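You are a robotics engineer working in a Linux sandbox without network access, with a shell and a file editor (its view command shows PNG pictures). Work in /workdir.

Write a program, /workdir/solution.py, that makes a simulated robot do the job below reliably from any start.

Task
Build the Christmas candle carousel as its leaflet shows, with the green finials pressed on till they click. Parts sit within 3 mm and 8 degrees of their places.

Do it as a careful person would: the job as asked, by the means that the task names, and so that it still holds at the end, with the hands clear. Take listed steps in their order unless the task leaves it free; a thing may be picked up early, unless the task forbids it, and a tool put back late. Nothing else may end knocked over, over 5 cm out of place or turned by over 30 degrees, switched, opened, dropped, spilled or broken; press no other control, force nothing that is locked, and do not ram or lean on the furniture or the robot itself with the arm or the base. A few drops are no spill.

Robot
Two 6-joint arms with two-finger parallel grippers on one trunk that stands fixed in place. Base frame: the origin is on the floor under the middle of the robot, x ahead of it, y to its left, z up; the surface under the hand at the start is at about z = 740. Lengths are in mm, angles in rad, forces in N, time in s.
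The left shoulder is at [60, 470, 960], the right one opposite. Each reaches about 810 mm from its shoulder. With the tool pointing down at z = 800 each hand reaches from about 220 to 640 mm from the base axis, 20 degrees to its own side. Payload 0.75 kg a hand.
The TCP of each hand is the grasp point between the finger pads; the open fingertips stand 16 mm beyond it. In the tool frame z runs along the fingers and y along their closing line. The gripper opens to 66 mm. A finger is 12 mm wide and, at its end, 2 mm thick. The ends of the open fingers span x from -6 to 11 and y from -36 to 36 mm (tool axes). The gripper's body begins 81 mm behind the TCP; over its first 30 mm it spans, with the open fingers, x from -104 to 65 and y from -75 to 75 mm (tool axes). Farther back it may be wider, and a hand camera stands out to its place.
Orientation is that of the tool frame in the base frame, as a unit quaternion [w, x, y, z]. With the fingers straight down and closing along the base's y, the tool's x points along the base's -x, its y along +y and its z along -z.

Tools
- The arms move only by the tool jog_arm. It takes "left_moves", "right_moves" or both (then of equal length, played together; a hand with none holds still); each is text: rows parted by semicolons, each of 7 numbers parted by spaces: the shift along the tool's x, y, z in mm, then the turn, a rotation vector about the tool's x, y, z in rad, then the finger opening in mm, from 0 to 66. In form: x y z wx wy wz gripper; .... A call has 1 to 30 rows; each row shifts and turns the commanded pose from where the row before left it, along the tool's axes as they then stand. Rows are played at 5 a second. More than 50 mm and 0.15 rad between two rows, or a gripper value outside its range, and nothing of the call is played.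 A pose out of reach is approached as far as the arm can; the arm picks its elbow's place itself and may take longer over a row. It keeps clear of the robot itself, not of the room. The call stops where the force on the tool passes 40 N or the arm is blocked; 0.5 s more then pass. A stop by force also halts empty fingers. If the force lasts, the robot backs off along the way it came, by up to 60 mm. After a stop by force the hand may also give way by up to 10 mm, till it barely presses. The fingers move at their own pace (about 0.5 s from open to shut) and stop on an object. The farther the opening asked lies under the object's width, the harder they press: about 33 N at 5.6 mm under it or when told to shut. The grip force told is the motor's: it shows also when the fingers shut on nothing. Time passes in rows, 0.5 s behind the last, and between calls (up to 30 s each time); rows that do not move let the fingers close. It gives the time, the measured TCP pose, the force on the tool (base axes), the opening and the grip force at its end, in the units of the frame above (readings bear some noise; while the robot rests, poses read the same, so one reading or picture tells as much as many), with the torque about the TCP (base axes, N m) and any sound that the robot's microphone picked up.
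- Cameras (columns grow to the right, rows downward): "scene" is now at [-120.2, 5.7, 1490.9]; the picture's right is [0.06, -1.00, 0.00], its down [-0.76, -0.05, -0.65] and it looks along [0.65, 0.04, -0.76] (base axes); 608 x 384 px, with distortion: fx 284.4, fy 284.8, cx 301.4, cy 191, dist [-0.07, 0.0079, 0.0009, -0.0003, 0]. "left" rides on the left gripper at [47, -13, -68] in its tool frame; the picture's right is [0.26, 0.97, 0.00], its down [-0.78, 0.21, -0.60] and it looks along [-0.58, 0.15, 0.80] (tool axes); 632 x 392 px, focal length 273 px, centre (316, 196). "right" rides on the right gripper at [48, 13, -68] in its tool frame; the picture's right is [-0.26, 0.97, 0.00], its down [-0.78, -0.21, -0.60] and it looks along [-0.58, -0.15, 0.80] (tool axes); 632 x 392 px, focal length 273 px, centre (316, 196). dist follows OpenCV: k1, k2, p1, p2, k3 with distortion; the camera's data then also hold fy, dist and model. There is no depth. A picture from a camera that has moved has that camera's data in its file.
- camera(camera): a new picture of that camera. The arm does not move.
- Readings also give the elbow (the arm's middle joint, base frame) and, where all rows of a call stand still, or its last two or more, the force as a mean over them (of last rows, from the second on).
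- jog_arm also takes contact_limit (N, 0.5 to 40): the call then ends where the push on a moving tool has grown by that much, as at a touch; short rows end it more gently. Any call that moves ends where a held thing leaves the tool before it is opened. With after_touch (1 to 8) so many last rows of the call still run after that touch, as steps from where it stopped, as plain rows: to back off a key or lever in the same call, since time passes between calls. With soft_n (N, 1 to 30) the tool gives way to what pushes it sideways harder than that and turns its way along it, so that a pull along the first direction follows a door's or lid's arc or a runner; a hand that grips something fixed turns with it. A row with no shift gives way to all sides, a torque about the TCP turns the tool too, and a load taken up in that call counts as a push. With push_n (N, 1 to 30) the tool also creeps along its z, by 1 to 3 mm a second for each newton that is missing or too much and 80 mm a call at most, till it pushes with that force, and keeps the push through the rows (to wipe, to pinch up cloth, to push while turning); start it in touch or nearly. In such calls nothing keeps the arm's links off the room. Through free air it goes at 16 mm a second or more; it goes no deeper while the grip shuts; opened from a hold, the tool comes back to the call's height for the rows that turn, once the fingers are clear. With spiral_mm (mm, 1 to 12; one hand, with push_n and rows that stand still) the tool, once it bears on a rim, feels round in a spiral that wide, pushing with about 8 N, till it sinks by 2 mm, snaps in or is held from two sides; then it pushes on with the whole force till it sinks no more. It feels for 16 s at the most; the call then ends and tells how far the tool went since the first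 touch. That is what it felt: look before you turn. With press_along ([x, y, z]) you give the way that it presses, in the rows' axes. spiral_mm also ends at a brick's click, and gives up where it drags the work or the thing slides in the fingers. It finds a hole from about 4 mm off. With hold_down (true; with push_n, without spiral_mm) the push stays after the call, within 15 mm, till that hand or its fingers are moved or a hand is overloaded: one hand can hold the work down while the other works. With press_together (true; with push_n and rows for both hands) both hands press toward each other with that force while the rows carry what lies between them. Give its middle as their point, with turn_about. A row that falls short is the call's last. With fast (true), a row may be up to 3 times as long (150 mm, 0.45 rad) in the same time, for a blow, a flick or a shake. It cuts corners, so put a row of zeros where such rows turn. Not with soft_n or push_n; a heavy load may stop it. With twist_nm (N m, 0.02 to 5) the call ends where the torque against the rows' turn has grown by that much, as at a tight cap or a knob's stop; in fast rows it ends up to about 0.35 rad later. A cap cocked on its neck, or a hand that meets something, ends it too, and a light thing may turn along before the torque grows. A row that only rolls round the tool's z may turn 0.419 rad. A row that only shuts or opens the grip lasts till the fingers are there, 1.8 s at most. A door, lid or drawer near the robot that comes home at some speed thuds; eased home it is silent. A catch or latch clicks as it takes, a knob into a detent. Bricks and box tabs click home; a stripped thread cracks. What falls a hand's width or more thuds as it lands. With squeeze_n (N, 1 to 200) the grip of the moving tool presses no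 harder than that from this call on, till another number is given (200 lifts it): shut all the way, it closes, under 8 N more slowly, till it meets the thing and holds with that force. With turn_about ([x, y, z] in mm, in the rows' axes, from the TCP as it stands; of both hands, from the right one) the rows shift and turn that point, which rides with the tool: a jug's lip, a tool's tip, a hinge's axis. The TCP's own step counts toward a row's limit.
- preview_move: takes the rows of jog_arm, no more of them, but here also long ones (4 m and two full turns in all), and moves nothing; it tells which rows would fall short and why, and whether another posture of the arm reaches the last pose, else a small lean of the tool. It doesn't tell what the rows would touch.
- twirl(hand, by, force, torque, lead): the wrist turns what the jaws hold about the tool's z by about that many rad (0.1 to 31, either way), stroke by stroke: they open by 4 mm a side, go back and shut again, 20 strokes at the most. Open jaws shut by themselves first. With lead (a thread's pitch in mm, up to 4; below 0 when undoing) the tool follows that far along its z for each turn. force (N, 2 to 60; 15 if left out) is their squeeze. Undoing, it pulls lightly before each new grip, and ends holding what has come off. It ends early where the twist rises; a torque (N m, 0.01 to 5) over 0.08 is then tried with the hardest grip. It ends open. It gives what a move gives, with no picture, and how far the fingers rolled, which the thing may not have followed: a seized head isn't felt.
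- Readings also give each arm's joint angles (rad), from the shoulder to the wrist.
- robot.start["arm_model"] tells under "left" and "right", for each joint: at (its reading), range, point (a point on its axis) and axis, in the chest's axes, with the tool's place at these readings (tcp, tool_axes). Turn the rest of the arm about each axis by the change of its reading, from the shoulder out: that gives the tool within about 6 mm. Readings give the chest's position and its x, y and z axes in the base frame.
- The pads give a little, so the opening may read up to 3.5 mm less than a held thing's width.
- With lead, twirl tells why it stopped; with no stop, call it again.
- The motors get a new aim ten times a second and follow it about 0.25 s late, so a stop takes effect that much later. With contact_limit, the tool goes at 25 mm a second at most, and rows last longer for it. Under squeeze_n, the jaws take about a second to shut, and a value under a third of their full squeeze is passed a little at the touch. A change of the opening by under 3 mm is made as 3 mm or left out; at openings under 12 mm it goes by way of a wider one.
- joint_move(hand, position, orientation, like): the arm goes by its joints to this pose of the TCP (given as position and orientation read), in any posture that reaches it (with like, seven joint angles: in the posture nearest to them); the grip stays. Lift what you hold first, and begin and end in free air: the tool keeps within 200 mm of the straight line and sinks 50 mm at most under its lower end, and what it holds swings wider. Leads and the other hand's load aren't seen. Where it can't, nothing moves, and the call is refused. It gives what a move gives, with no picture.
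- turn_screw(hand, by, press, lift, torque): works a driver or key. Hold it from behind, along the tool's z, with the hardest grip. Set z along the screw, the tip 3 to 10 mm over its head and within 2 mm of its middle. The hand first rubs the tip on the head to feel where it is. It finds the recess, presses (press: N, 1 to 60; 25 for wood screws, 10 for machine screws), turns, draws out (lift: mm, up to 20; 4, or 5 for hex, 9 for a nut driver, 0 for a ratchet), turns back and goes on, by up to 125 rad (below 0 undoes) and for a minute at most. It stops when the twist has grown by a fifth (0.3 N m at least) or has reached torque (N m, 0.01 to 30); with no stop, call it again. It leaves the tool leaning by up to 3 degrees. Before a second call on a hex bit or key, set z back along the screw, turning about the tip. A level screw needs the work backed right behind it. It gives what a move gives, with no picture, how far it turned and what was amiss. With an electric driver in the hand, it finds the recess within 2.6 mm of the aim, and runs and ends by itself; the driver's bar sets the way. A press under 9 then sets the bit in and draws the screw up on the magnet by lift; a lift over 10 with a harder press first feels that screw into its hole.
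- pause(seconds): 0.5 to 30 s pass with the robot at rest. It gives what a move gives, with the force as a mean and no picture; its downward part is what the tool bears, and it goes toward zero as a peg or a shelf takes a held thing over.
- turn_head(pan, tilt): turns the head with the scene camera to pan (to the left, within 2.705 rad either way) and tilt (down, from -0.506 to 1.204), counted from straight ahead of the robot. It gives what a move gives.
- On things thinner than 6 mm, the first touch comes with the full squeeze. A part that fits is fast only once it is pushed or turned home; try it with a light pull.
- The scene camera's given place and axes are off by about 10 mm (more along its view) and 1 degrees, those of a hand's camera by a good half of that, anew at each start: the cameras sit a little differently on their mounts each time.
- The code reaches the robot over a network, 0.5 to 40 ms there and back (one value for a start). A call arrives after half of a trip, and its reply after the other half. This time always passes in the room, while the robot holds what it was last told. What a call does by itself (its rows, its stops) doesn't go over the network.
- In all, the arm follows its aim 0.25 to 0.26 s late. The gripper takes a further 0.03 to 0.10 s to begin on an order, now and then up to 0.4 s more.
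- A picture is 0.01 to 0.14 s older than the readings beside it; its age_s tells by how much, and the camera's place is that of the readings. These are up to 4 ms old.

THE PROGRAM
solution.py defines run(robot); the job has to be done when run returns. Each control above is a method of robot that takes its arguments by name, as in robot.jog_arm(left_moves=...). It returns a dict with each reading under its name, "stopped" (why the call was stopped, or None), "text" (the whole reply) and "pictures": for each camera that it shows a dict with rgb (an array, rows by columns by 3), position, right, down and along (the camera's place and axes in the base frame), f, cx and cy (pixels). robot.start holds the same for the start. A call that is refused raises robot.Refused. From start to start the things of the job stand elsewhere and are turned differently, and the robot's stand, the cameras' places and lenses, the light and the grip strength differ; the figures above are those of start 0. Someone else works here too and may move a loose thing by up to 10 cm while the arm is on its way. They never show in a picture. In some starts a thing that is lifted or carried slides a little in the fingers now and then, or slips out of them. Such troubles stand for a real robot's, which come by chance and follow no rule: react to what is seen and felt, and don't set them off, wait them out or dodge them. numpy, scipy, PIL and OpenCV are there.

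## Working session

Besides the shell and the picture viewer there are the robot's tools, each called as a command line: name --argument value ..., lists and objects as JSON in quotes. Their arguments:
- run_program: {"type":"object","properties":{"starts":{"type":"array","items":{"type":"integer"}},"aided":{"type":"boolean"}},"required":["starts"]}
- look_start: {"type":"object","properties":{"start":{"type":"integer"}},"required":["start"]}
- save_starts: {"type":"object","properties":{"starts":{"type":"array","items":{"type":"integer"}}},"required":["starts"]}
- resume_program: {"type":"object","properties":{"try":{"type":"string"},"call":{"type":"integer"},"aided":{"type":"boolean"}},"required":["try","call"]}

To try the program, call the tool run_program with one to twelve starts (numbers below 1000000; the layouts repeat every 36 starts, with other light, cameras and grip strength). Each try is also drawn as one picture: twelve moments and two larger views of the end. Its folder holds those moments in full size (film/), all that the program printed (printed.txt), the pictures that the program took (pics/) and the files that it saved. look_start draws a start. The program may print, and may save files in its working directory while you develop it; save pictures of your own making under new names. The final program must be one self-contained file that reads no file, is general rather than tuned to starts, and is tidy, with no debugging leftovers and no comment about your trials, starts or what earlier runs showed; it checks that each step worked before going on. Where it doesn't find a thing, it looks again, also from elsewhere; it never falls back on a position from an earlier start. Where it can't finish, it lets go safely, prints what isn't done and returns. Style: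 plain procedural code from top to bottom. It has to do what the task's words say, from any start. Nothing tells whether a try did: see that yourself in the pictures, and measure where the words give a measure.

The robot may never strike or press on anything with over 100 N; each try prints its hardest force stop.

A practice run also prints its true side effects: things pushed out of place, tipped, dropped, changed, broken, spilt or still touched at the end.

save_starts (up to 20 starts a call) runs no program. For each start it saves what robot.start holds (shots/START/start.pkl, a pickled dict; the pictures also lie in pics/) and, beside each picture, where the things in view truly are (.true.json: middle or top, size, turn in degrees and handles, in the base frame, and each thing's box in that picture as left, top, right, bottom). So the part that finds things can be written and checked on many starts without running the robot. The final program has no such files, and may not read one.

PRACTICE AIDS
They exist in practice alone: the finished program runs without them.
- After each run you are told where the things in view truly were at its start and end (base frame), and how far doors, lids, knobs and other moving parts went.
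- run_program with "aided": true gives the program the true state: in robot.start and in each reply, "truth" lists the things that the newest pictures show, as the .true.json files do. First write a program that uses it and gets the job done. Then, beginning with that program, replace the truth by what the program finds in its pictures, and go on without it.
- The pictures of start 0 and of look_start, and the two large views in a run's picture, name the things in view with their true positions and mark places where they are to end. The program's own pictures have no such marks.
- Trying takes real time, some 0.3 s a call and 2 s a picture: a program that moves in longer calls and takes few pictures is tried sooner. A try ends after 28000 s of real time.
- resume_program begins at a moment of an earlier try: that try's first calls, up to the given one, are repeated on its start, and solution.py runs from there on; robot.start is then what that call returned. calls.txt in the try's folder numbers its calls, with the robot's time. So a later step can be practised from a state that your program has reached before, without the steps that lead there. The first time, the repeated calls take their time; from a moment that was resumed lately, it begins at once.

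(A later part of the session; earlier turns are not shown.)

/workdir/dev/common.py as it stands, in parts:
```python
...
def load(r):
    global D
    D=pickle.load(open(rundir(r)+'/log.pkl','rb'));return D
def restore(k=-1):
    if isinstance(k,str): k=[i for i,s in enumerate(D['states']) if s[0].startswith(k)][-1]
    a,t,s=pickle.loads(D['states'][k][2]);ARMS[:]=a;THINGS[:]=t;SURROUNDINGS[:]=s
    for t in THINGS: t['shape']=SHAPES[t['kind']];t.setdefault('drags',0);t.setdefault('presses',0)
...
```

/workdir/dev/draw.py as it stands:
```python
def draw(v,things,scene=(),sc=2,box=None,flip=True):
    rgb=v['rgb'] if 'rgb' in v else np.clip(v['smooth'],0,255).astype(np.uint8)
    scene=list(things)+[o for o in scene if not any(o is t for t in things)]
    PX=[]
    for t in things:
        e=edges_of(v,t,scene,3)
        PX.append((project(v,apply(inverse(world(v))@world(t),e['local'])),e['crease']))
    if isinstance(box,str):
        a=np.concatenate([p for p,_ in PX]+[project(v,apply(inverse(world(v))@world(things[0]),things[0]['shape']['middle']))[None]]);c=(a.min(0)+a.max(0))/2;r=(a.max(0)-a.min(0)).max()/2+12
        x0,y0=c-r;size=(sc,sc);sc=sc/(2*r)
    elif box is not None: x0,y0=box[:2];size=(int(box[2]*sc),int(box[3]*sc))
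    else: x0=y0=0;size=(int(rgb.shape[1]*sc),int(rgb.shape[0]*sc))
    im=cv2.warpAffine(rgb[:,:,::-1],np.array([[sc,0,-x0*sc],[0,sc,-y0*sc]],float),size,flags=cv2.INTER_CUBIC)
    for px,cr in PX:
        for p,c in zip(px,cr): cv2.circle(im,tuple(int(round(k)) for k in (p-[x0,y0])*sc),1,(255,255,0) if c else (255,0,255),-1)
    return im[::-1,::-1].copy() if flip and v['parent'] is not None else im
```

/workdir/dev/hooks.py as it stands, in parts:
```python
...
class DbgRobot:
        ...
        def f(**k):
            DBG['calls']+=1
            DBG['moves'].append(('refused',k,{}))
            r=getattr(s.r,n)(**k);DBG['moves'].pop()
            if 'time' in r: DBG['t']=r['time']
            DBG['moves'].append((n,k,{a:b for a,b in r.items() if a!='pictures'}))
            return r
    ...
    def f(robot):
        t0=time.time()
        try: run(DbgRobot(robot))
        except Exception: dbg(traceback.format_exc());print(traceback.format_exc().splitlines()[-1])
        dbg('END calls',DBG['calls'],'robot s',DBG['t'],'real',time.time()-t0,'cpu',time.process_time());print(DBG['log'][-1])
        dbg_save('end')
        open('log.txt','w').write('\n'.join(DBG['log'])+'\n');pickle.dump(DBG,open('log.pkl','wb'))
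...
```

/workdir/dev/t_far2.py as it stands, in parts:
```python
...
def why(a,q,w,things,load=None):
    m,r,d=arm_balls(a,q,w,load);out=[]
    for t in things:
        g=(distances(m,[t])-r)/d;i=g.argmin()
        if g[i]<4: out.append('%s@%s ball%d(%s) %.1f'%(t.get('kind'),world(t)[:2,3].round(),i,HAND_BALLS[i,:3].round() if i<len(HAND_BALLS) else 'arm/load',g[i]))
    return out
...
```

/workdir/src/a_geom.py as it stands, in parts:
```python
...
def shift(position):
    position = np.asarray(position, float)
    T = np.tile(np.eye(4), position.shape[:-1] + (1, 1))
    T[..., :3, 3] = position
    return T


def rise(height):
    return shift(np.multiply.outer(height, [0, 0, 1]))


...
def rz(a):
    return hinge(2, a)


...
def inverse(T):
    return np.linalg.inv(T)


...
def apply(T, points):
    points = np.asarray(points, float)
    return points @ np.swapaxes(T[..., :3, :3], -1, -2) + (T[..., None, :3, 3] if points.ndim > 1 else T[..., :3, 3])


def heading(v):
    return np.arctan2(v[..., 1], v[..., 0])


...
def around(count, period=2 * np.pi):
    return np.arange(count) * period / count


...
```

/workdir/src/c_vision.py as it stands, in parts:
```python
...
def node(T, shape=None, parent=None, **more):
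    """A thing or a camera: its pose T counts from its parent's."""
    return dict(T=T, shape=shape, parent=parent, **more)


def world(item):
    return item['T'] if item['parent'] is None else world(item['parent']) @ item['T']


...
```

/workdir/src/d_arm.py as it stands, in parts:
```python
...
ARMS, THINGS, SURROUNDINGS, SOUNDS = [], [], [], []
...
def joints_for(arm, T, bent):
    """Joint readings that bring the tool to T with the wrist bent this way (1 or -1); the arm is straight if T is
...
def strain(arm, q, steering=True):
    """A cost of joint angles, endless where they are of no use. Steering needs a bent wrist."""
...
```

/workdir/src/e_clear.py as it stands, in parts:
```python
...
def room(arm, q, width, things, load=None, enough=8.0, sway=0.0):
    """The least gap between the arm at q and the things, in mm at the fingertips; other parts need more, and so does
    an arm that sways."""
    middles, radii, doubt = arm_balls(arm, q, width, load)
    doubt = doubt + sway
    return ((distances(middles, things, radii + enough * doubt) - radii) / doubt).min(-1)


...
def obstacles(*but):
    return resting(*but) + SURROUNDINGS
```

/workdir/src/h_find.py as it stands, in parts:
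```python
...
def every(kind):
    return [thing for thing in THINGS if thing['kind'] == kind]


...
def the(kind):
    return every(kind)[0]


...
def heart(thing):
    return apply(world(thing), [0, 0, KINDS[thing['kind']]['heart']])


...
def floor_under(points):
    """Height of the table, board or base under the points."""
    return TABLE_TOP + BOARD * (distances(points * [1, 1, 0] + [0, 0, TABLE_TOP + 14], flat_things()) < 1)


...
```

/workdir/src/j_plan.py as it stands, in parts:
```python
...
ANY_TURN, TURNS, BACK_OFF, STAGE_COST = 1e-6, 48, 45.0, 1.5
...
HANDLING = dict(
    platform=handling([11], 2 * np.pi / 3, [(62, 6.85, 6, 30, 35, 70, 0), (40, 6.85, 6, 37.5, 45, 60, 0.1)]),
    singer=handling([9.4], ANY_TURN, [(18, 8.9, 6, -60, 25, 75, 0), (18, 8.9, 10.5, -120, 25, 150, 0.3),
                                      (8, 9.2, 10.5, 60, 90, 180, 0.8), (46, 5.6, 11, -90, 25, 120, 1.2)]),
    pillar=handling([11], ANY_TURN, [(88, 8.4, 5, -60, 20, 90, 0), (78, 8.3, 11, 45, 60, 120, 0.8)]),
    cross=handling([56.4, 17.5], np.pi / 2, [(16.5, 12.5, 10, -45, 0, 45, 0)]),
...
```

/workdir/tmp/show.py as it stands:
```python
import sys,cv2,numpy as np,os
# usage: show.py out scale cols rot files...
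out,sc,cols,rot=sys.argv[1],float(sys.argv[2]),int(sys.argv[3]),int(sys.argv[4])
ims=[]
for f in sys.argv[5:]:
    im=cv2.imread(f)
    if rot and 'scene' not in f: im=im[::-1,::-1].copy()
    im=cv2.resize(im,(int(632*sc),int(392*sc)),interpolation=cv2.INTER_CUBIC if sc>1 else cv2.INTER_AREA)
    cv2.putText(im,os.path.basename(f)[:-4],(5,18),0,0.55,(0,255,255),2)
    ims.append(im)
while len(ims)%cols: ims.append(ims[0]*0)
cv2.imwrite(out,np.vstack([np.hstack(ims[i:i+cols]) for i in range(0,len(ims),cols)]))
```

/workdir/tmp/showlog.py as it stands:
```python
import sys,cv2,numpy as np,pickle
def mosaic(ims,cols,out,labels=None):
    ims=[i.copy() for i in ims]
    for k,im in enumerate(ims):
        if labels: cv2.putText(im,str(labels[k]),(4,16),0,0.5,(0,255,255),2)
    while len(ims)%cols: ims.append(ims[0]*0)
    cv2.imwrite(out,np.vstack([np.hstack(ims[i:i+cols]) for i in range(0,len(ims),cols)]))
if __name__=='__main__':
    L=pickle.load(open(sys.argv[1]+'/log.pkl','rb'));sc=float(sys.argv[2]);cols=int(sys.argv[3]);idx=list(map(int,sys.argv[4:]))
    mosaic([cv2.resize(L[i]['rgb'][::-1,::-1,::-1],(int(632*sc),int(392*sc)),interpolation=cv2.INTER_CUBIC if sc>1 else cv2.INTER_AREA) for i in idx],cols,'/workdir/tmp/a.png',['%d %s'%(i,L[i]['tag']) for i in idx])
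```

```bash
cd /workdir && cat src/z_main.py src/g_look.py
```

```text
# ---------------------------------------------------------------- the job

STEPS = ('platform', 'singer', 'pillar', 'cross', 'finial', 'candle', 'rotor')


def find_base(reach, spins):
    """Looks for the base from above and from the side; returns the views."""
    base = the('base')
    views = [view_of(heart(base), (240, 280, 330, 400), slope, ignored=carousel()) for slope in (1.3, 0.7)]
    if not track(views, base, reach, spins):
        base.pop('goal', None)
        if not (track(views, base, 120, np.arange(-0.7, 0.8, 0.1)) and track(views, base, 12, (-0.1, 0, 0.1))):
            raise Trouble('the base is not to be found')
    return views


def turn_base():
    """Turns the base a little and draws it nearer by a cup, or the hand could not get at the far cup."""
    base = the('base')
    if 'goal' not in base:
        turn = np.clip(wrap(np.radians(24) - heading(base['T'][:3, 0]), np.pi / 2), -0.42, 0.42)
        moves = np.array([(-way * np.cos(a), way * np.sin(a), 0) for way, a in grid((0, 20, 36), np.arange(-0.9, 1, 0.15))])
        passed = base['T'][:3, 3] + [0, 0, 9] + np.multiply.outer((0.3, 0.6, 1), moves)
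        gaps = distances(passed, resting(base)).min(0) - 104.6
        base['goal'] = shift(moves[np.argmin(moves[:, 0] - 8 * np.minimum(gaps, 6) - 0.2 * gaps)]) @ base['T'] @ rz(turn)
    cups = [node(shift([x, y, 18.3]), None, base, kind='cup') for x, y in CUPS]
    for _ in range(3):
        off = between(base['goal'], base['T'])
        dbg('base off', off)
        if length(off[:2]) < 9 and abs(off[5]) < 0.07:
            return
        ways = np.array([length(((base['goal'] - base['T']) @ cup['T'])[:3, 3]) for cup in cups])
        drag(*easiest(cups, -3 * ways / ways.max()), base['goal'] @ inverse(base['T']))
        find_base(45, np.arange(-0.45, 0.2, 0.05))


def note_if_seated(part, seat):
    """Tells whether a part was seen on the seat, and then notes that it belongs to the carousel."""
    part['seated'] = part['sure'] and sits(part, seat)
    if part['seated']:
        hang(part, seat['parent'], world(part))
        part['seat'] = seat
    return part['seated']


def carry(arm, take, put):
    """Takes a part from one place to another. A hold at which this fails is shunned from then on."""
    part = take['place']
    FAILED_HOLDS.append(take['tool'])
    pick(arm, take)
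    FAILED_HOLDS[-1] = put['tool']
    set_down(arm, put)
    if put['place']['gates'] and not part['sure']:
        raise Trouble('the %s does not sit right' % part['kind'])
    FAILED_HOLDS.pop()


def fasten_finials():
    """Presses the finials on their pins, the newest first, till each was heard to click."""
    finials = sorted(in_place('finial'), key=lambda finial: finial['presses'])
    for finial in finials[:1] + finials:
        if clicks() < len(finials):
            finial['presses'] += 1
            press_home(finial)
    if clicks() < len(finials):
        raise Trouble('a finial does not click')


def loose_parts(kind):
    """The parts of a kind that are yet to be set, all of them seen closely."""
    for _ in range(8):
        hunt([kind], heart(the('base')), [])
        doubtful = [part for part in every(kind) if not part['sure']]
        if not doubtful:
            return [part for part in every(kind) if not part['seated']]
        examine(doubtful[0])
    raise Trouble('a %s is not to be seen clearly' % kind)


def hemmed_in_finials():
    """The finials so near the base that the hands could not get at them once the pillars stand."""
    if all(distances(heart(finial), every('base')) > 90 for finial in every('finial')):
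        return []
    finials = loose_parts('finial')
    SURROUNDINGS.append(node(the('base')['T'], make_shape(bulk=posts(SOCKETS, 13, 0, 165) + posts([(0, 0)], 60, 0, 165))))
    hemmed_in = [finial for finial in finials if holds(finial, finial, every('pillar'))['least'].min() > 3]
    SURROUNDINGS.pop()
    return [finial for finial in hemmed_in if distances(heart(finial), every('base')) < 90]


def draw_out(parts):
    """Draws one of the parts that lie too near something to be taken into the open; tells whether it did."""
    for part in sorted(parts, key=lambda part: part['drags']):
        if part['drags'] < 3 and lean(world(part)) > 0.4:
            try:
                chosen = plan_drag(part)
            except Trouble:
                continue
            part['drags'] += 1
            drag(*chosen)
            return True
    return False


def advance(kind):
    """Makes one move that brings a part of this kind nearer to its seat."""
    if kind == 'pillar' and len(free_seats(kind)) == 2:
        finials = hemmed_in_finials()
        aside = plan_aside(finials, seats('pillar'))
        if aside:
            carry(*aside)
        if aside or draw_out(finials):
            return
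    parts, seat = loose_parts(kind), free_seats(kind)[0]
    if any(note_if_seated(part, seat) for part in parts):
        return
    chosen = plan(parts, seat)
    if chosen is None and draw_out(parts):
        return
    chosen = chosen or next(filter(None, map(plan_clearing, parts)), None)
    if chosen is None:
        for part in parts:
            part['sure'] = False
        raise Trouble('there is no way to set a %s' % kind)
    carry(*chosen)
    note_if_seated(chosen[1]['place'], seat)


def inspect():
    """Looks whether the parts that were set, and are not held fast by now, still sit; tells whether all do."""
    views, seated = find_base(12, (0,)), [part for part in THINGS if part['seated']]
    latest = max((part['kind'] for part in seated), key=STEPS.index, default=None)
    fast = latest == 'finial' and clicks() >= len(in_place('finial'))
    for part in seated:
        dbg('inspect', part['kind'], support(views, part))
        if part['kind'] in (latest, 'candle') and not fast and support(views, part) < 0.3:
            part['sure'] = False
            examine(part)
            note_if_seated(part, part['seat'])
    return all(part['seated'] for part in seated)


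def free_hands():
    """Puts down what a hand still holds, notes what it has lost, and draws both hands back."""
    for arm in ARMS:
        part = arm['held']
        if part is not None and arm['width'] < 4:
            fallen = tool_at(arm, arm['q']) @ part['T']
            hang(part, None, standing_on(part['kind'], fallen, floor_under(fallen[:3, 3])))
            arm['held'] = None
        elif part is not None:
            glide(arm, rise(headroom(part['home'])) @ tool_at(arm, arm['q']), 4.0)
            if the('base')['share'] < 0.5:
                find_base(12, (0,))
            park(other_arm(arm))
            set_down(arm, plan_held(arm, free_seats(part['kind'])[:1] if part['kind'] == undone()[0] else []))
    for arm in ARMS:
        get_clear(arm)
        park(arm)


def undone():
    return [kind for kind in STEPS if len(in_place(kind)) < KINDS[kind]['count']]


def build(robot):
    """Works through the leaflet's steps; after any trouble it frees the hands and looks the work over."""
    troubles, upset = 0, False
    for number in range(100):
        dbg_save('s%d' % number)
        try:
            if upset or not undone():
                free_hands()
                upset = False
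                if inspect() and not undone():
                    return
            elif undone()[0] == 'platform':
                turn_base()
            if undone():
                advance(undone()[0])
            fasten_finials()
        except (Trouble, robot.Refused) as trouble:
            dbg('TROUBLE', trouble)
            troubles, upset = troubles + 1, True
            if troubles > 10:
                raise
    raise Trouble('the work does not come to an end')


def give_up(robot):
    """Sets down what the hands hold, where they are if it goes no other way, and draws them back."""
    with suppress(Trouble, robot.Refused):
        free_hands()
    for arm in ARMS:
        with suppress(Trouble, robot.Refused):
            if arm['held'] is not None:
                T = tool_at(arm, arm['q'])
                glide(arm, rise(TABLE_TOP - T[2, 3]) @ T, 5.0, contact_limit=12)
                let_go(arm, arm['width'] + 8, None, tool_at(arm, arm['q']) @ arm['held']['T'])
            park(arm)


def run(robot):
    try:
        try:
            survey(robot)
        except Trouble as refusal:
            dbg('TROUBLE in survey', refusal)
            survey(robot)
        dbg_save('found')
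        build(robot)
    except (Trouble, robot.Refused) as trouble:
        print('Stopped because %s.' % trouble)
        give_up(robot)
    for kind in undone():
        print('Not done: %s, %d of %d in place.' % (kind, len(in_place(kind)), KINDS[kind]['count']))
    if clicks() < len(in_place('finial')):
        print('Not done: only %d of the finials clicked.' % clicks())
# ---------------------------------------------------------------- looking

def table_tint(view):
    """The camera's colour cast, from the grey table."""
    pixels = project(view, apply(inverse(world(view)), grid(range(260, 660, 10), range(-420, 420, 10), [TABLE_TOP])))
    colours = lookup(view['smooth'], pixels[in_sight(view, pixels)][None])[0]
    colours = colours[colours[:, 1] > 0.5 * np.percentile(colours[:, 1], 90)]
    colours = colours / colours.mean(1, keepdims=True)
    return np.median(colours[colours[:, 2] >= np.percentile(colours[:, 2], 92) - 0.06], 0)


def look_from_head(robot):
    picture = robot.camera(camera='scene')['pictures']['scene']
    lens = np.array([[picture['f'], 0, picture['cx']], [0, picture.get('fy', picture['f']), picture['cy']], [0, 0, 1]])
    ideal = lens.copy()
    ideal[1, 1] = picture['f']
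    T = shift(picture['position'])
    T[:3, :3] = Rotation.from_matrix(np.c_[picture['right'], picture['down'], picture['along']]).as_matrix()
    rgb = cv2.undistort(picture['rgb'], lens, np.array(picture.get('dist', np.zeros(5))), None, ideal)
    optics = picture['f'], (picture['cx'] - 0.5, picture['cy'] - 0.5), T
    rgb = rgb / table_tint(make_view(rgb, *optics))
    view = make_view(rgb, *optics)
    dbg_view(view, rgb, None)
    return view


def look(arm, masked=True):
    """A picture of the hand's camera. Its parent is the tool, on which a held thing then hangs too."""
    picture = arm['robot'].camera(camera=arm['name'])['pictures'][arm['name']]
    tool = node(tool_at(arm, arm['q']), finger_shape(arm['width']))
    rgb = picture['rgb'] / arm['tint']
    view = make_view(rgb, picture['f'], (picture['cx'] - 0.5, picture['cy'] - 0.5), arm['mount'], tool)
    if arm['held'] is not None:
        arm['held']['parent'] = tool
    if masked:
        view['free'] &= ~covered_by(view, [tool], 3)
    dbg_view(view, rgb, arm)
    return view


def outlooks(arm, target, ranges, banks=(0,)):
    """Places of the hand's camera that have the target in the free middle of the picture, with joints and ranges."""
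    eye = arm['mount'][:3, 3]
    spin, tilt, bank, distance, bent = grid(around(24), np.arange(-0.52, 0.95, 0.17), banks, ranges, (1, -1)).T
    poses = (shift(target) @ rz(spin) @ ry(-tilt) @ rx(bank) @ POINTING_DOWN
             @ shift(-eye - np.outer(distance, unit([0, 0, 55] - eye))))
    return apply(poses, eye), joints_for(arm, poses, bent), distance


def viewpoint(arm, target, ranges, slope, azimuth=None, others=(), ignored=(), sights=None):
    """Joint readings from which the hand's camera sees the target from one of the ranges, looking down by about this
    slope and, if given, along about one of these azimuths. The others are further things to keep clear of, and the
    ignored ones do not count as hiding the sights."""
    eyes, q, distance = outlooks(arm, target, ranges)
    gaze = unit(target - eyes)
    cost = (strain(arm, q, steering=False) + 4 * (np.arcsin(-gaze[:, 2]) - slope) ** 2
            + np.abs(distance - ranges[0]) / 80 + 0.1 * np.abs(q - arm['q']).sum(1))
    if azimuth is not None:
        cost += 2 * (wrap(heading(gaze)[:, None] - np.ravel(azimuth)) ** 2).min(1)
    few = np.argsort(cost)[:min(400, np.isfinite(cost).sum())]
    if len(few):
        things = obstacles() + list(others) + arm_bulk(other_arm(arm))
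        gap = np.min([room(arm, q[few], width, things, None, 12) for width in (arm['width'], 66)], 0)
        cost = cost[few] + np.where(gap < 7, np.inf, 0.15 * (12 - gap))
        for aim in [target] if sights is None else sights:
            line = aim + np.linspace(0.08, 0.9, 32)[:, None, None] * (eyes[few] - aim)
            cost += 0.5 * (6 - distances(line, obstacles(*ignored) + list(others), 6).min(0))
        if np.isfinite(cost.min()):
            return q[few[cost.argmin()]]
    raise Trouble('the %s hand has no view of the place' % arm['name'])


def look_at(arm, target, ranges, slope, azimuth=None, **more):
    travel(arm, viewpoint(arm, target, ranges, slope, azimuth, **more))
    grip(arm, 66)
    return look(arm)


def view_of(target, ranges, slope, **more):
    """A view of the target from the free hand that gets there more easily."""
    for arm in sorted(ARMS, key=lambda arm: length(arm['shoulder'] - target)):
        if arm['held'] is None:
            with suppress(Trouble):
                park(other_arm(arm))
                return look_at(arm, target, ranges, slope, **more)
    raise Trouble('neither hand has a view of the place')
```

```bash
cd /workdir && cat dev/common.py dev/t_far2.py dev/ed.py dev/hooks.py; cat lg; ls runs | tail -30; ls runs/*26*112* | head -50
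```

```text
import sys,pickle,glob,os,time,json
sys.path.insert(0,'/workdir/tmp');sys.path.insert(0,'/workdir')
def dbg(*a): pass
dbg_view=dbg_draw=dbg_save=dbg
for f in sorted(glob.glob('/workdir/src/*.py')): exec(compile(open(f).read(),f,'exec'))
np.set_printoptions(precision=2,suppress=True,linewidth=200)
from showlog import mosaic
exec(open('/workdir/dev/draw.py').read())
def truth(s):
    seen={}
    for f in glob.glob(f'/workdir/shots/{s%36}/pics/*.true.json'):
        for t in json.load(open(f))['things']: seen[t['name'],tuple(t['centre'])]=t
    return list(seen.values())
def rundir(r):
    if '_' not in str(r): return sorted(glob.glob(f'/workdir/runs/*_start{r}'))[-1]
    a,b=r.split('_');return glob.glob(f'/workdir/runs/{int(a):03d}_*start{b}')[0]
def load(r):
    global D
    D=pickle.load(open(rundir(r)+'/log.pkl','rb'));return D
def restore(k=-1):
    if isinstance(k,str): k=[i for i,s in enumerate(D['states']) if s[0].startswith(k)][-1]
    a,t,s=pickle.loads(D['states'][k][2]);ARMS[:]=a;THINGS[:]=t;SURROUNDINGS[:]=s
    for t in THINGS: t['shape']=SHAPES[t['kind']];t.setdefault('drags',0);t.setdefault('presses',0)
def getview(i,T=None):
    d=D['views'][i];rgb=cv2.imdecode(d['jpg'],1)
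    if d['arm'] is None: v=make_view(rgb,d['f'],d['centre'],d['T'] if T is None else T)
    else:
        if isinstance(T,str): T=tool_at(ARMS[d['arm']=='right'],d['q'])@d['mount']
        tool=node((d['T'] if T is None else T)@inverse(d['mount']),finger_shape(d['width']))
        v=make_view(rgb,d['f'],d['centre'],d['mount'],tool);v['free']&=~covered_by(v,[tool],3)
    v['rgb']=rgb;v['id']=i;return v
from common import *
import common
def why(a,q,w,things,load=None):
    m,r,d=arm_balls(a,q,w,load);out=[]
    for t in things:
        g=(distances(m,[t])-r)/d;i=g.argmin()
        if g[i]<4: out.append('%s@%s ball%d(%s) %.1f'%(t.get('kind'),world(t)[:2,3].round(),i,HAND_BALLS[i,:3].round() if i<len(HAND_BALLS) else 'arm/load',g[i]))
    return out
if __name__=='__main__':
  for r in sys.argv[1:]:
    D=load(r);c=int([l for l in D['log'] if 'plan candle' in l][1 if r=='26_121' else 0].split()[0][2:]);k=[i for i,s in enumerate(D['states']) if s[1]<=c][-1];restore(k)
    seat=max(seats('candle'),key=lambda s:world(s)[0,3]);part=[p for p in every('candle') if not p['seated']][0]
    print(r,'base',the('base')['T'][:2,3],np.degrees(heading(the('base')['T'][:3,0])),'leaflet',the('leaflet')['T'][:3,3]-the('base')['T'][:3,3],len(SURROUNDINGS))
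    tb=holds(part,seat);print(tb['least'][0,0].round(1))
    g=tb['least'][0,0].argmin();h=best_hold(tb,0,0,g);a=ARMS[0];print(h['tool'][:3].round(2),h['opening'])
    for nm,T in (('at',h['tool']),('back',h['tool']@rise(-45)),('up',rise(28)@h['tool'])):
        q=joints_for(a,T,h['bent']);print(nm,q,strain(a,q),why(a,q,h['opening'],obstacles(part)))
import re,glob
def path(f): return glob.glob('/workdir/src/%s_*.py'%f)[0] if len(f)==1 else f
def sub(f,a,b,n=1):
    f=path(f);s=open(f).read();assert a in s,(f,a);open(f,'w').write(s.replace(a,b,n))
def redef(f,name,new=''):
    f=path(f);s=open(f).read();i=re.search(r'^def %s\('%name,s,re.M).start();j=re.search(r'\n\n\n(?=\S)|\Z',s[i:]).end()+i
    open(f,'w').write((s[:i]+(new.strip('\n')+'\n\n\n' if new else '')+s[j:]).rstrip('\n')+'\n')
def add(f,new):
    f=path(f);s=open(f).read();open(f,'w').write(s.rstrip('\n')+'\n\n\n'+new.strip('\n')+'\n')
import pickle,traceback,time,os
np.set_printoptions(precision=2,suppress=True,linewidth=220)
DBG=dict(log=[],views=[],draws=[],calls=0,t=0,states=[],moves=[])
def dbg(*a):
    if not a or a[0] is None or a[0] is False or a[0] is np.False_: return
    if len(a)==1 and isinstance(a[0],tuple): a=a[0]
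    DBG['log'].append('[c%d v%d] '%(DBG['calls'],len(DBG['views'])-1)+' '.join('%.2f'%x if isinstance(x,(float,np.floating)) else str(x) for x in a))
def dbg_view(view,rgb,arm):
    view['id']=len(DBG['views'])
    DBG['views'].append(dict(jpg=cv2.imencode('.jpg',np.clip(rgb+.5,0,255).astype(np.uint8),[cv2.IMWRITE_JPEG_QUALITY,98,cv2.IMWRITE_JPEG_SAMPLING_FACTOR,cv2.IMWRITE_JPEG_SAMPLING_FACTOR_444])[1],f=view['f'],centre=view['centre'],T=world(view),arm=arm and arm['name'],q=arm and arm['q'],width=arm and arm['width'],mount=arm and arm['mount'],command=arm and arm['command'],call=DBG['calls']))
def dbg_draw(tag,views,things):
    DBG['draws'].append(dict(tag=tag,views=[(v['id'],world(v)) for v in views],things=[(t.get('kind'),world(t)) for t in things],scene=[(t['kind'],world(t)) for t in THINGS if not any(t is o for o in things)]))
def dbg_state():
    return pickle.dumps(([{k:v for k,v in a.items() if k!='robot'} for a in ARMS],THINGS,SURROUNDINGS))
def dbg_save(tag):
    DBG['states'].append((tag,DBG['calls'],dbg_state()));dbg('SAVE',tag)
class DbgRobot:
    def __init__(s,r): s.r=r;s.start=r.start;s.Refused=r.Refused
    def __getattr__(s,n):
        def f(**k):
            DBG['calls']+=1
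            DBG['moves'].append(('refused',k,{}))
            r=getattr(s.r,n)(**k);DBG['moves'].pop()
            if 'time' in r: DBG['t']=r['time']
            DBG['moves'].append((n,k,{a:b for a,b in r.items() if a!='pictures'}))
            return r
        return f
def dbg_wrap(run):
    def f(robot):
        t0=time.time()
        try: run(DbgRobot(robot))
        except Exception: dbg(traceback.format_exc());print(traceback.format_exc().splitlines()[-1])
        dbg('END calls',DBG['calls'],'robot s',DBG['t'],'real',time.time()-t0,'cpu',time.process_time());print(DBG['log'][-1])
        dbg_save('end')
        open('log.txt','w').write('\n'.join(DBG['log'])+'\n');pickle.dump(DBG,open('log.pkl','wb'))
    return f
#!/bin/bash
# lg RUN [from-pattern]
f=$(ls -d /workdir/runs/$(printf %03d ${1%_*})_*start${1#*_})/log.txt
sed -n "/${2:-.}/,\$p" $f | grep -v "^  \|^Trace\|^$\|${X:-settle}" | sed 's/np.float64//g;s/  */ /g;s/\[ /[/g;s/ \]/]/g' | cut -c1-${W:-190}
021_start0
021_start16
021_start5
022_start0
023_start16
024_start16
025_start100
025_start101
025_start102
025_start103
025_start104
025_start105
025_start106
025_start107
025_start108
025_start109
025_start110
025_start111
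026_start112
026_start113
026_start114
026_start115
026_start116
026_start117
026_start118
026_start119
026_start120
026_start121
026_start122
026_start123
calls.txt
film
film.png
log.pkl
log.txt
pics
printed.txt
solution.py
```

```bash
cd /workdir && X='settle|measure|approach|down|press' W=220 ./lg 26_112 | tail -70
```

```text
[c837 v220] inspect singer 0.76
[c837 v220] inspect singer 0.66
[c837 v220] inspect finial 0.53
[c837 v220] inspect finial 0.75
[c837 v220] inspect finial 0.50
[c837 v220] inspect cross 0.75
[c845 v222] track finial [(0.67), (0.68)] [600.37 89.63 746.18] by [-0. -0.22 -0.23]
[c845 v222] examine finial [600.33 89.65 746.26] 94.68 0.68 moved [-0.03 -0.19 -0.22]
[c845 v222] plan finial total [inf] direct [inf] pick [inf] seat [0.31 0.44]
[c845 v222] clearing []
[c845 v222] TROUBLE there is no way to set a finial
[c845 v222] SAVE s21
[c855 v224] track base [(0.87), (0.87)] [495.58 -38.22 756.93] by [-0.01 -0. -0.07]
[c855 v224] inspect pillar 0.28
[c855 v224] inspect pillar 0.65
[c855 v224] inspect pillar 0.63
[c855 v224] inspect pillar 0.78
[c855 v224] inspect platform 0.68
[c855 v224] inspect singer 0.78
[c855 v224] inspect singer 0.71
[c855 v224] inspect singer 0.72
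[c855 v224] inspect finial 0.47
[c855 v224] inspect finial 0.76
[c855 v224] inspect finial 0.38
[c855 v224] inspect cross 0.68
[c864 v226] track finial [(0.78), (0.78)] [600.55 89.6 746.05] by [0.18 -0.04 0.13]
[c864 v226] examine finial [600.49 89.61 746.12] 97.10 0.79 moved [0.16 -0.04 -0.14]
[c864 v226] plan finial total [inf] direct [inf] pick [inf] seat [0.31 0.44]
[c864 v226] clearing []
[c864 v226] TROUBLE there is no way to set a finial
[c864 v226] SAVE s22
[c874 v228] track base [(0.88), (0.88)] [495.67 -38.08 756.9] by [0.11 0.14 -0.02]
[c874 v228] inspect pillar 0.39
[c874 v228] inspect pillar 0.61
[c874 v228] inspect pillar 0.66
[c874 v228] inspect pillar 0.74
[c874 v228] inspect platform 0.74
[c874 v228] inspect singer 0.81
[c874 v228] inspect singer 0.74
[c874 v228] inspect singer 0.66
[c874 v228] inspect finial 0.47
[c874 v228] inspect finial 0.76
[c874 v228] inspect finial 0.52
[c874 v228] inspect cross 0.75
[c882 v230] track finial [(0.7), (0.7)] [600.26 89.64 746.22] by [-0.2 -0.06 -0.39]
[c882 v230] examine finial [600.25 89.66 746.28] 94.47 0.70 moved [-0.25 0.06 0.16]
[c882 v230] plan finial total [inf] direct [inf] pick [inf] seat [0.31 0.44]
[c882 v230] clearing []
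[c882 v230] TROUBLE there is no way to set a finial
[c882 v230] SAVE s23
[c892 v232] track base [(0.88), (0.88)] [495.37 -38.08 756.93] by [-0.32 -0. 0.02]
[c892 v232] inspect pillar 0.41
[c892 v232] inspect pillar 0.61
[c892 v232] inspect pillar 0.63
[c892 v232] inspect pillar 0.76
[c892 v232] inspect platform 0.72
[c892 v232] inspect singer 0.81
[c892 v232] inspect singer 0.70
[c892 v232] inspect singer 0.68
[c892 v232] inspect finial 0.54
[c892 v232] inspect finial 0.77
[c892 v232] inspect finial 0.43
[c892 v232] inspect cross 0.68
[c900 v234] track finial [(0.7), (0.71)] [600.47 89.78 745.94] by [0.21 0.28 -0.04]
[c900 v234] examine finial [600.49 89.78 745.96] 96.45 0.71 moved [0.24 0.12 -0.33]
[c900 v234] plan finial total [inf] direct [inf] pick [inf] seat [0.31 0.44]
[c900 v234] clearing []
[c900 v234] TROUBLE there is no way to set a finial
[c901 v234] END calls 901 robot s 1188.10 real 1861.62 cpu 201.75
[c901 v234] SAVE end
```

```bash
cd /workdir && X='settle|measure|approach|down|press\|inspect' W=200 ./lg 26_112 | grep -n "finial\|SAVE\|base off\|drag" | grep -v "measure\|approach\|inspect" | head -70; cat dev/show.py; cat dev/t_block.py
```

```text
5:[c141 v36] SAVE surveyed
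24:[c141 v36] spot finial [462. 373. 746.] 99.00 0.82
25:[c141 v36] spot finial [436. 256. 764.] 98.00 0.80
26:[c141 v36] spot finial [459. 157. 764.] 97.00 0.71
27:[c141 v36] spot finial [600. 90. 746.] 97.00 0.66
28:[c141 v36] SAVE found
29:[c141 v36] SAVE s0
30:[c141 v36] base off [32.89 -14.64 0. 0. -0. -0.42]
41:[c157 v38] drag miss [0.56 -0.9 0.02 0. 0. 0.01] 19.80
42:[c158 v38] drag miss [0.56 -0.8 0.02 0. 0. 0.01] 19.80
43:[c159 v38] drag miss [0.46 -0.81 0.06 0. 0. 0.01] 19.80
45:[c168 v40] base off [-4.56 1.14 -0.13 0. -0. -0.07]
65:[c209 v52] SAVE s1
91:[c271 v68] SAVE s2
113:[c305 v78] SAVE s3
127:[c333 v86] SAVE s4
148:[c368 v96] SAVE s5
169:[c408 v106] SAVE s6
187:[c447 v120] SAVE s7
188:[c457 v122] track finial [(0.9), (0.9)] [461.62 372.69 746.24] by [0.01 0.11 -0.15]
189:[c457 v122] examine finial [461.61 372.69 746.21] 96.53 0.91 moved [-0.17 0.07 0.18]
190:[c464 v124] track finial [(0.87), (0.88)] [437.75 255.06 764.73] by [2.28 -0.61 0.09]
191:[c464 v124] examine finial [437.74 255.05 764.74] 96.64 0.87 moved [1.65 -0.48 0.24]
192:[c470 v126] track finial [(0.89), (0.89)] [458.48 159.06 765.2] by [-0.19 2.7 1.11]
193:[c470 v126] examine finial [458.47 159.05 765.19] 97.74 0.89 moved [-0.22 2.23 1.01]
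194:[c480 v128] track finial [(0.77), (0.78)] [599.94 89.96 746.73] by [-0.29 -0.42 0.38]
195:[c480 v128] examine finial [599.89 89.96 746.87] 96.16 0.78 moved [-0.34 -0.21 0.75]
213:[c513 v138] SAVE s8
230:[c546 v148] SAVE s9
253:[c592 v164] SAVE s10
254:[c592 v164] plan finial total [3.9 3.11 3.25 inf] direct [3.9 3.11 3.25 inf] pick [1.85 1.13 1.25 inf] seat [1.8 0.79]
255:[c592 v164] hold finial left at [440. 265. 766.] lean 97 grasp 1 alpha 52 bent 1 open 32.60 cost 1.31
256:[c592 v164] hold finial left at [562. -69. 880.] lean 0 grasp 1 alpha 52 bent 1 open 32.60 cost 1.80
268:[c623 v174] RESULT finial True 0.77 [-0.62 0.84 0.94 -0. -0.03 0.]
278:[c633 v174] SAVE s11
279:[c633 v174] plan finial total [3.4 2.49 inf] direct [3.4 2.49 inf] pick [1.85 1.25 inf] seat [1.02 0.17]
280:[c633 v174] hold finial left at [468. 159. 767.] lean 98 grasp 2 alpha 45 bent 1 open 32.60 cost 1.47
281:[c633 v174] hold finial left at [464. -105. 880.] lean 0 grasp 2 alpha 45 bent 1 open 32.60 cost 1.02
295:[c665 v184] RESULT finial True 0.77 [0.36 0.01 1.14 0.01 -0.01 -0.]
306:[c678 v184] SAVE s12
307:[c678 v184] plan finial total [2.97 inf] direct [2.97 inf] pick [1.85 inf] seat [0.51 0.92]
308:[c678 v184] hold finial left at [467. 364. 747.] lean 97 grasp 42 alpha 52 bent 1 open 32.60 cost 1.92
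309:[c678 v184] hold finial left at [526. 29. 880.] lean 0 grasp 42 alpha 53 bent 1 open 32.60 cost 1.06
322:[c709 v194] RESULT finial True 0.83 [0.23 0. 1.3 0.01 -0.01 -0.]
332:[c719 v194] SAVE s13
333:[c719 v194] plan finial total [inf] direct [inf] pick [inf] seat [0.31 0.44]
335:[c719 v194] TROUBLE there is no way to set a finial
336:[c719 v194] SAVE s14
338:[c737 v198] track finial [(0.75), (0.75)] [600.21 89.89 746.34] by [0.3 -0.17 -0.51]
339:[c737 v198] examine finial [600.2 89.92 746.37] 96.99 0.76 moved [0.31 -0.04 -0.51]
340:[c737 v198] plan finial total [inf] direct [inf] pick [inf] seat [0.31 0.44]
342:[c737 v198] TROUBLE there is no way to set a finial
343:[c737 v198] SAVE s15
345:[c755 v202] track finial [(0.7), (0.7)] [600.36 89.74 746.13] by [0.21 -0.09 -0.62]
346:[c755 v202] examine finial [600.35 89.74 746.11] 94.39 0.70 moved [0.15 -0.19 -0.25]
347:[c755 v202] plan finial total [inf] direct [inf] pick [inf] seat [0.31 0.44]
349:[c755 v202] TROUBLE there is no way to set a finial
350:[c755 v202] SAVE s16
352:[c773 v206] track finial [(0.72), (0.71)] [600.52 89.66 745.75] by [0.16 -0.06 -0.19]
353:[c773 v206] examine finial [600.51 89.67 745.83] 95.94 0.72 moved [0.16 -0.06 -0.28]
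354:[c773 v206] plan finial total [inf] direct [inf] pick [inf] seat [0.31 0.44]
356:[c773 v206] TROUBLE there is no way to set a finial
357:[c773 v206] SAVE s17
359:[c791 v210] track finial [(0.7), (0.7)] [600.34 89.65 746.08] by [-0.15 0.06 0.27]
360:[c791 v210] examine finial [600.33 89.65 746.14] 96.16 0.71 moved [-0.18 -0.03 0.31]
361:[c791 v210] plan finial total [inf] direct [inf] pick [inf] seat [0.31 0.44]
363:[c791 v210] TROUBLE there is no way to set a finial
364:[c791 v210] SAVE s18
366:[c809 v214] track finial [(0.68), (0.69)] [600.19 89.78 746.47] by [-0.13 -0.03 0.01]
367:[c809 v214] examine finial [600.31 89.77 746.44] 92.48 0.69 moved [-0.01 0.12 0.3]
# show.py run scale cols view ids...   (scale>5: crop round the first thing; suffix r = raw)
from common import *
D=load(sys.argv[1]);sc=float(sys.argv[2]);ims=[];labels=[]
for a in sys.argv[4:]:
    i=int(a.rstrip('r'));dr=[d for d in D['draws'] if any(k==i for k,_ in d['views'])]
    if dr:
        d=dr[-1];v=getview(i,dict(d['views'])[i])
        if d['tag']=='fingers': v['free'][:]=True
        mk=lambda L:[node(T,SHAPES[k] if k else v['parent']['shape']) for k,T in L]
        th=mk(d['things']);box=None;s=sc
        if sc>5:
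            c=apply(inverse(world(v))@th[0]['T'],th[0]['shape']['middle']);r=(th[0]['shape']['reach']+15)*v['f']/max(c[2],50);c=project(v,c);s=sc/(2*r);box=(c[0]-r,c[1]-r,2*r+1e-6,2*r+1e-6)
        ims.append(draw(v,[] if a[-1]=='r' else th,mk(d['scene']),s,box));labels.append(f"{i} {d['tag']}")
    else:
        v=getview(i);ims.append(draw(v,[],[],sc) if sc<5 else draw(v,[],[],sc/392,(120,0,392.001,392.001)));labels.append(str(i))
ims=[cv2.resize(m,ims[0].shape[1::-1]) for m in ims]
mosaic(ims,int(sys.argv[3]),'/workdir/tmp/a.png',labels)
from common import *
D=load(sys.argv[1]);restore(sys.argv[2])
for p in every(sys.argv[3]):
    if p['seated']: continue
    print(heart(p).round(),world(p)[:3,2],'sunk',sunk(p).round(1),'pick',holds(p,p)['least'].min((1,2)))
    near=sorted(obstacles(p),key=lambda t:distances(heart(p),[t]))[:7]
    for t in near:
        L=THINGS if among(t,THINGS) else SURROUNDINGS;old=t['shape'];t['shape']=dict(old,bulk=old['bulk'][:0]) if t.get('kind') not in('rack','board','base') else old
        print('   ',t.get('kind'),world(t)[:3,3].round(),'dist %.0f'%distances(heart(p),[dict(t,shape=old)]),holds(p,p,[t])['least'].min((1,2)));t['shape']=old
```

```bash
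cd /workdir/dev && export OMP_NUM_THREADS=1 && python3 show.py 26_112 1 2 221 222 0 220
```

```text
(no output)
```

View /workdir/tmp/a.png

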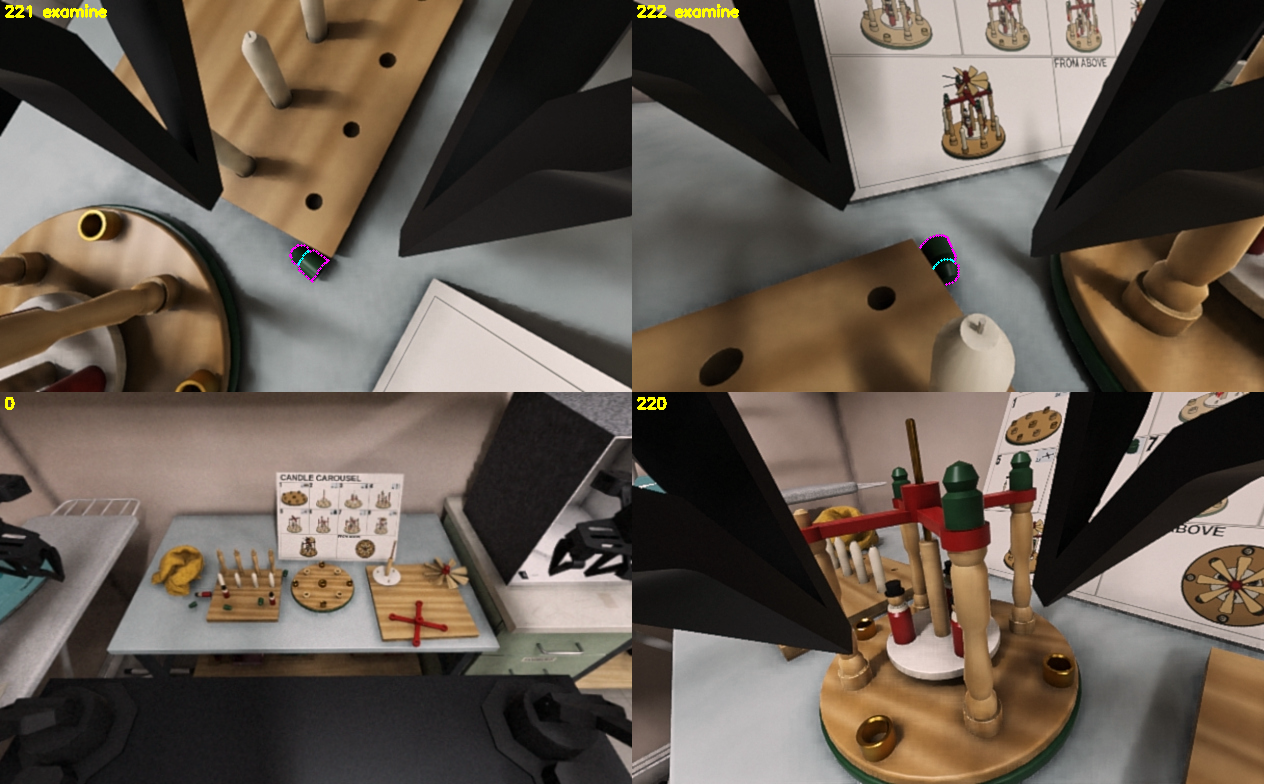

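```bash
cd /workdir/dev && export OMP_NUM_THREADS=1 && cat > t_x.py <<'EOF'
from common import *
from t_far2 import why
D=load('26_112');restore('s14')
p=[f for f in every('finial') if not f['seated']][0]
print(world(p).round(2), heart(p))
for k in ('rack','leaflet','base'): print(k,world(the(k))[:3,3],np.degrees(heading(world(the(k))[:3,0])),the(k)['shape']['bulk'][:3])
middle = apply(world(p), p['shape']['middle']);floor=floor_under(middle);print(middle,floor)
lump=node(inverse(world(p)) @ shift([*middle[:2], floor]), None, p, kind='lump')
about=HANDLING['lump'];T=world(lump)
at = T @ rz(around(TURNS))[:, None] @ about['grasps']
for a in ARMS:
  for b in (1,-1):
    path = np.array([at, at @ rise(-0.3 * BACK_OFF), at @ rise(-BACK_OFF),rise(0.4 * 28) @ at, rise(28) @ at])
    q=joints_for(a,path,b);c=strain(a,q).max(0);ok=np.isfinite(c);print(a['name'],b,ok.sum(),[np.isfinite(strain(a,qq)).sum() for qq in q])
    if ok.sum():
        t,g=np.nonzero(ok);w=about['widths'][g]+5;cl=room(a,q[:,t,g],w,obstacles(lump)).min(0);i=np.argsort(-cl)[:4]
        for j in i: print(cl[j],g[j],w[j],at[t[j],g[j]][:3,2],[why(a,q[s,t[j],g[j]],w[j],obstacles(lump)) for s in (0,2,4)])
EOF
python3 t_x.py
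```

```text
[[  0.11  -0.15  -0.98 609.71]
 [ -0.02  -0.99   0.15  88.45]
 [ -0.99  -0.    -0.11 747.95]
 [  0.     0.     0.     1.  ]] [599.89  89.96 746.87]
rack [505.14 207.65 738.03] 0.03337364998985096 [[  0.   0. 107. 107.   0.   0.  18.]]
leaflet [673.09 -92.8  739.85] -1.7754001292298272 [[ 25   0  25 215  10   0 314]]
base [495.29 -38.51 739.98] 20.283962579658592 [[  0.    0.    0.    0.  104.6   0.   10.5]
 [  0.    0.    0.    0.  101.7  10.5  18.3]
 [  0.    0.    0.    0.   13.8  18.   31. ]]
[597.92  90.27 746.66] 740.0
left 1 140 [np.int64(140), np.int64(168), np.int64(256), np.int64(156), np.int64(168)]
-2.3963562884734046 18 43 [ 0.13 -0.48 -0.87] [['rack@[505. 208.] ball35([-5.  6. -5.]) -1.8', 'candle@[532. 126.] ball70([-16.  62. -85.]) -2.4', 'candle@[532. 234.] ball81([ -82.    0. -116.]) -1.3', 'None@[560.   0.] ball0([-2. -1. 15.]) 0.7'], ['candle@[532. 126.] ball53([ -9.  13. -35.]) 1.6'], ['candle@[532. 126.] ball59([-13.  13. -52.]) 2.2', 'candle@[532. 234.] ball81([ -82.    0. -116.]) 3.7']]
-3.0130735822945587 9 29 [ 0.13 -0.48 -0.87] [['rack@[505. 208.] ball34([-5. -6. -5.]) -3.0', 'candle@[532. 126.] ball70([-16.  62. -85.]) -2.4', 'candle@[532. 234.] ball81([ -82.    0. -116.]) -1.3', 'finial@[610.  88.] ball10([ 1. -2. 13.]) 0.5', 'None@[560.   0.] ball0([-2. -1. 15.]) 0.7'], [], ['candle@[532. 234.] ball81([ -82.    0. -116.]) 3.7']]
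-3.5964859856499567 34 55 [ 0.19 -0.33 -0.92] [['rack@[505. 208.] ball39([10.  6. -5.]) 2.4', 'candle@[532. 126.] ball72([ 14. -41. -85.]) 0.6', 'candle@[532. 180.] ball82([ 57.   0. -82.]) -3.2', 'None@[560.   0.] ball6([ 7. -1. 15.]) 1.0'], ['candle@[532. 126.] ball56([ 14. -13. -35.]) 2.2'], ['candle@[532. 180.] ball82([ 57.   0. -82.]) 2.4']]
-3.5964859856499567 25 43 [ 0.19 -0.33 -0.92] [['rack@[505. 208.] ball39([10.  6. -5.]) -1.2', 'candle@[532. 126.] ball72([ 14. -41. -85.]) 0.6', 'candle@[532. 180.] ball82([ 57.   0. -82.]) -3.2', 'None@[560.   0.] ball6([ 7. -1. 15.]) 1.0'], ['candle@[532. 126.] ball56([ 14. -13. -35.]) 2.5'], ['candle@[532. 180.] ball82([ 57.   0. -82.]) 2.4']]
left -1 92 [np.int64(96), np.int64(124), np.int64(172), np.int64(108), np.int64(120)]
-2.3963562884734046 18 43 [ 0.13 -0.48 -0.87] [['rack@[505. 208.] ball35([-5.  6. -5.]) -1.8', 'candle@[532. 126.] ball70([-16.  62. -85.]) -2.4', 'candle@[532. 234.] ball81([ -82.    0. -116.]) -1.3', 'None@[560.   0.] ball0([-2. -1. 15.]) 0.7'], ['candle@[532. 126.] ball53([ -9.  13. -35.]) 1.6'], ['candle@[532. 126.] ball59([-13.  13. -52.]) 2.2', 'candle@[532. 234.] ball81([ -82.    0. -116.]) 3.7']]
-3.0130735822945587 9 29 [ 0.13 -0.48 -0.87] [['rack@[505. 208.] ball34([-5. -6. -5.]) -3.0', 'candle@[532. 126.] ball70([-16.  62. -85.]) -2.4', 'candle@[532. 234.] ball81([ -82.    0. -116.]) -1.3', 'finial@[610.  88.] ball10([ 1. -2. 13.]) 0.5', 'None@[560.   0.] ball0([-2. -1. 15.]) 0.7'], [], ['candle@[532. 234.] ball81([ -82.    0. -116.]) 3.7']]
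-3.5964859856499567 25 43 [ 0.19 -0.33 -0.92] [['rack@[505. 208.] ball39([10.  6. -5.]) -1.2', 'candle@[532. 126.] ball72([ 14. -41. -85.]) 0.6', 'candle@[532. 180.] ball82([ 57.   0. -82.]) -3.2', 'None@[560.   0.] ball6([ 7. -1. 15.]) 1.0'], ['candle@[532. 126.] ball56([ 14. -13. -35.]) 2.5'], ['candle@[532. 180.] ball82([ 57.   0. -82.]) 2.4']]
-3.5964859856499567 34 55 [ 0.19 -0.33 -0.92] [['rack@[505. 208.] ball39([10.  6. -5.]) 2.4', 'candle@[532. 126.] ball72([ 14. -41. -85.]) 0.6', 'candle@[532. 180.] ball82([ 57.   0. -82.]) -3.2', 'None@[560.   0.] ball6([ 7. -1. 15.]) 1.0'], ['candle@[532. 126.] ball56([ 14. -13. -35.]) 2.2'], ['candle@[532. 180.] ball82([ 57.   0. -82.]) 2.4']]
right 1 0 [np.int64(0), np.int64(0), np.int64(0), np.int64(0), np.int64(0)]
right -1 0 [np.int64(0), np.int64(0), np.int64(0), np.int64(0), np.int64(0)]
```

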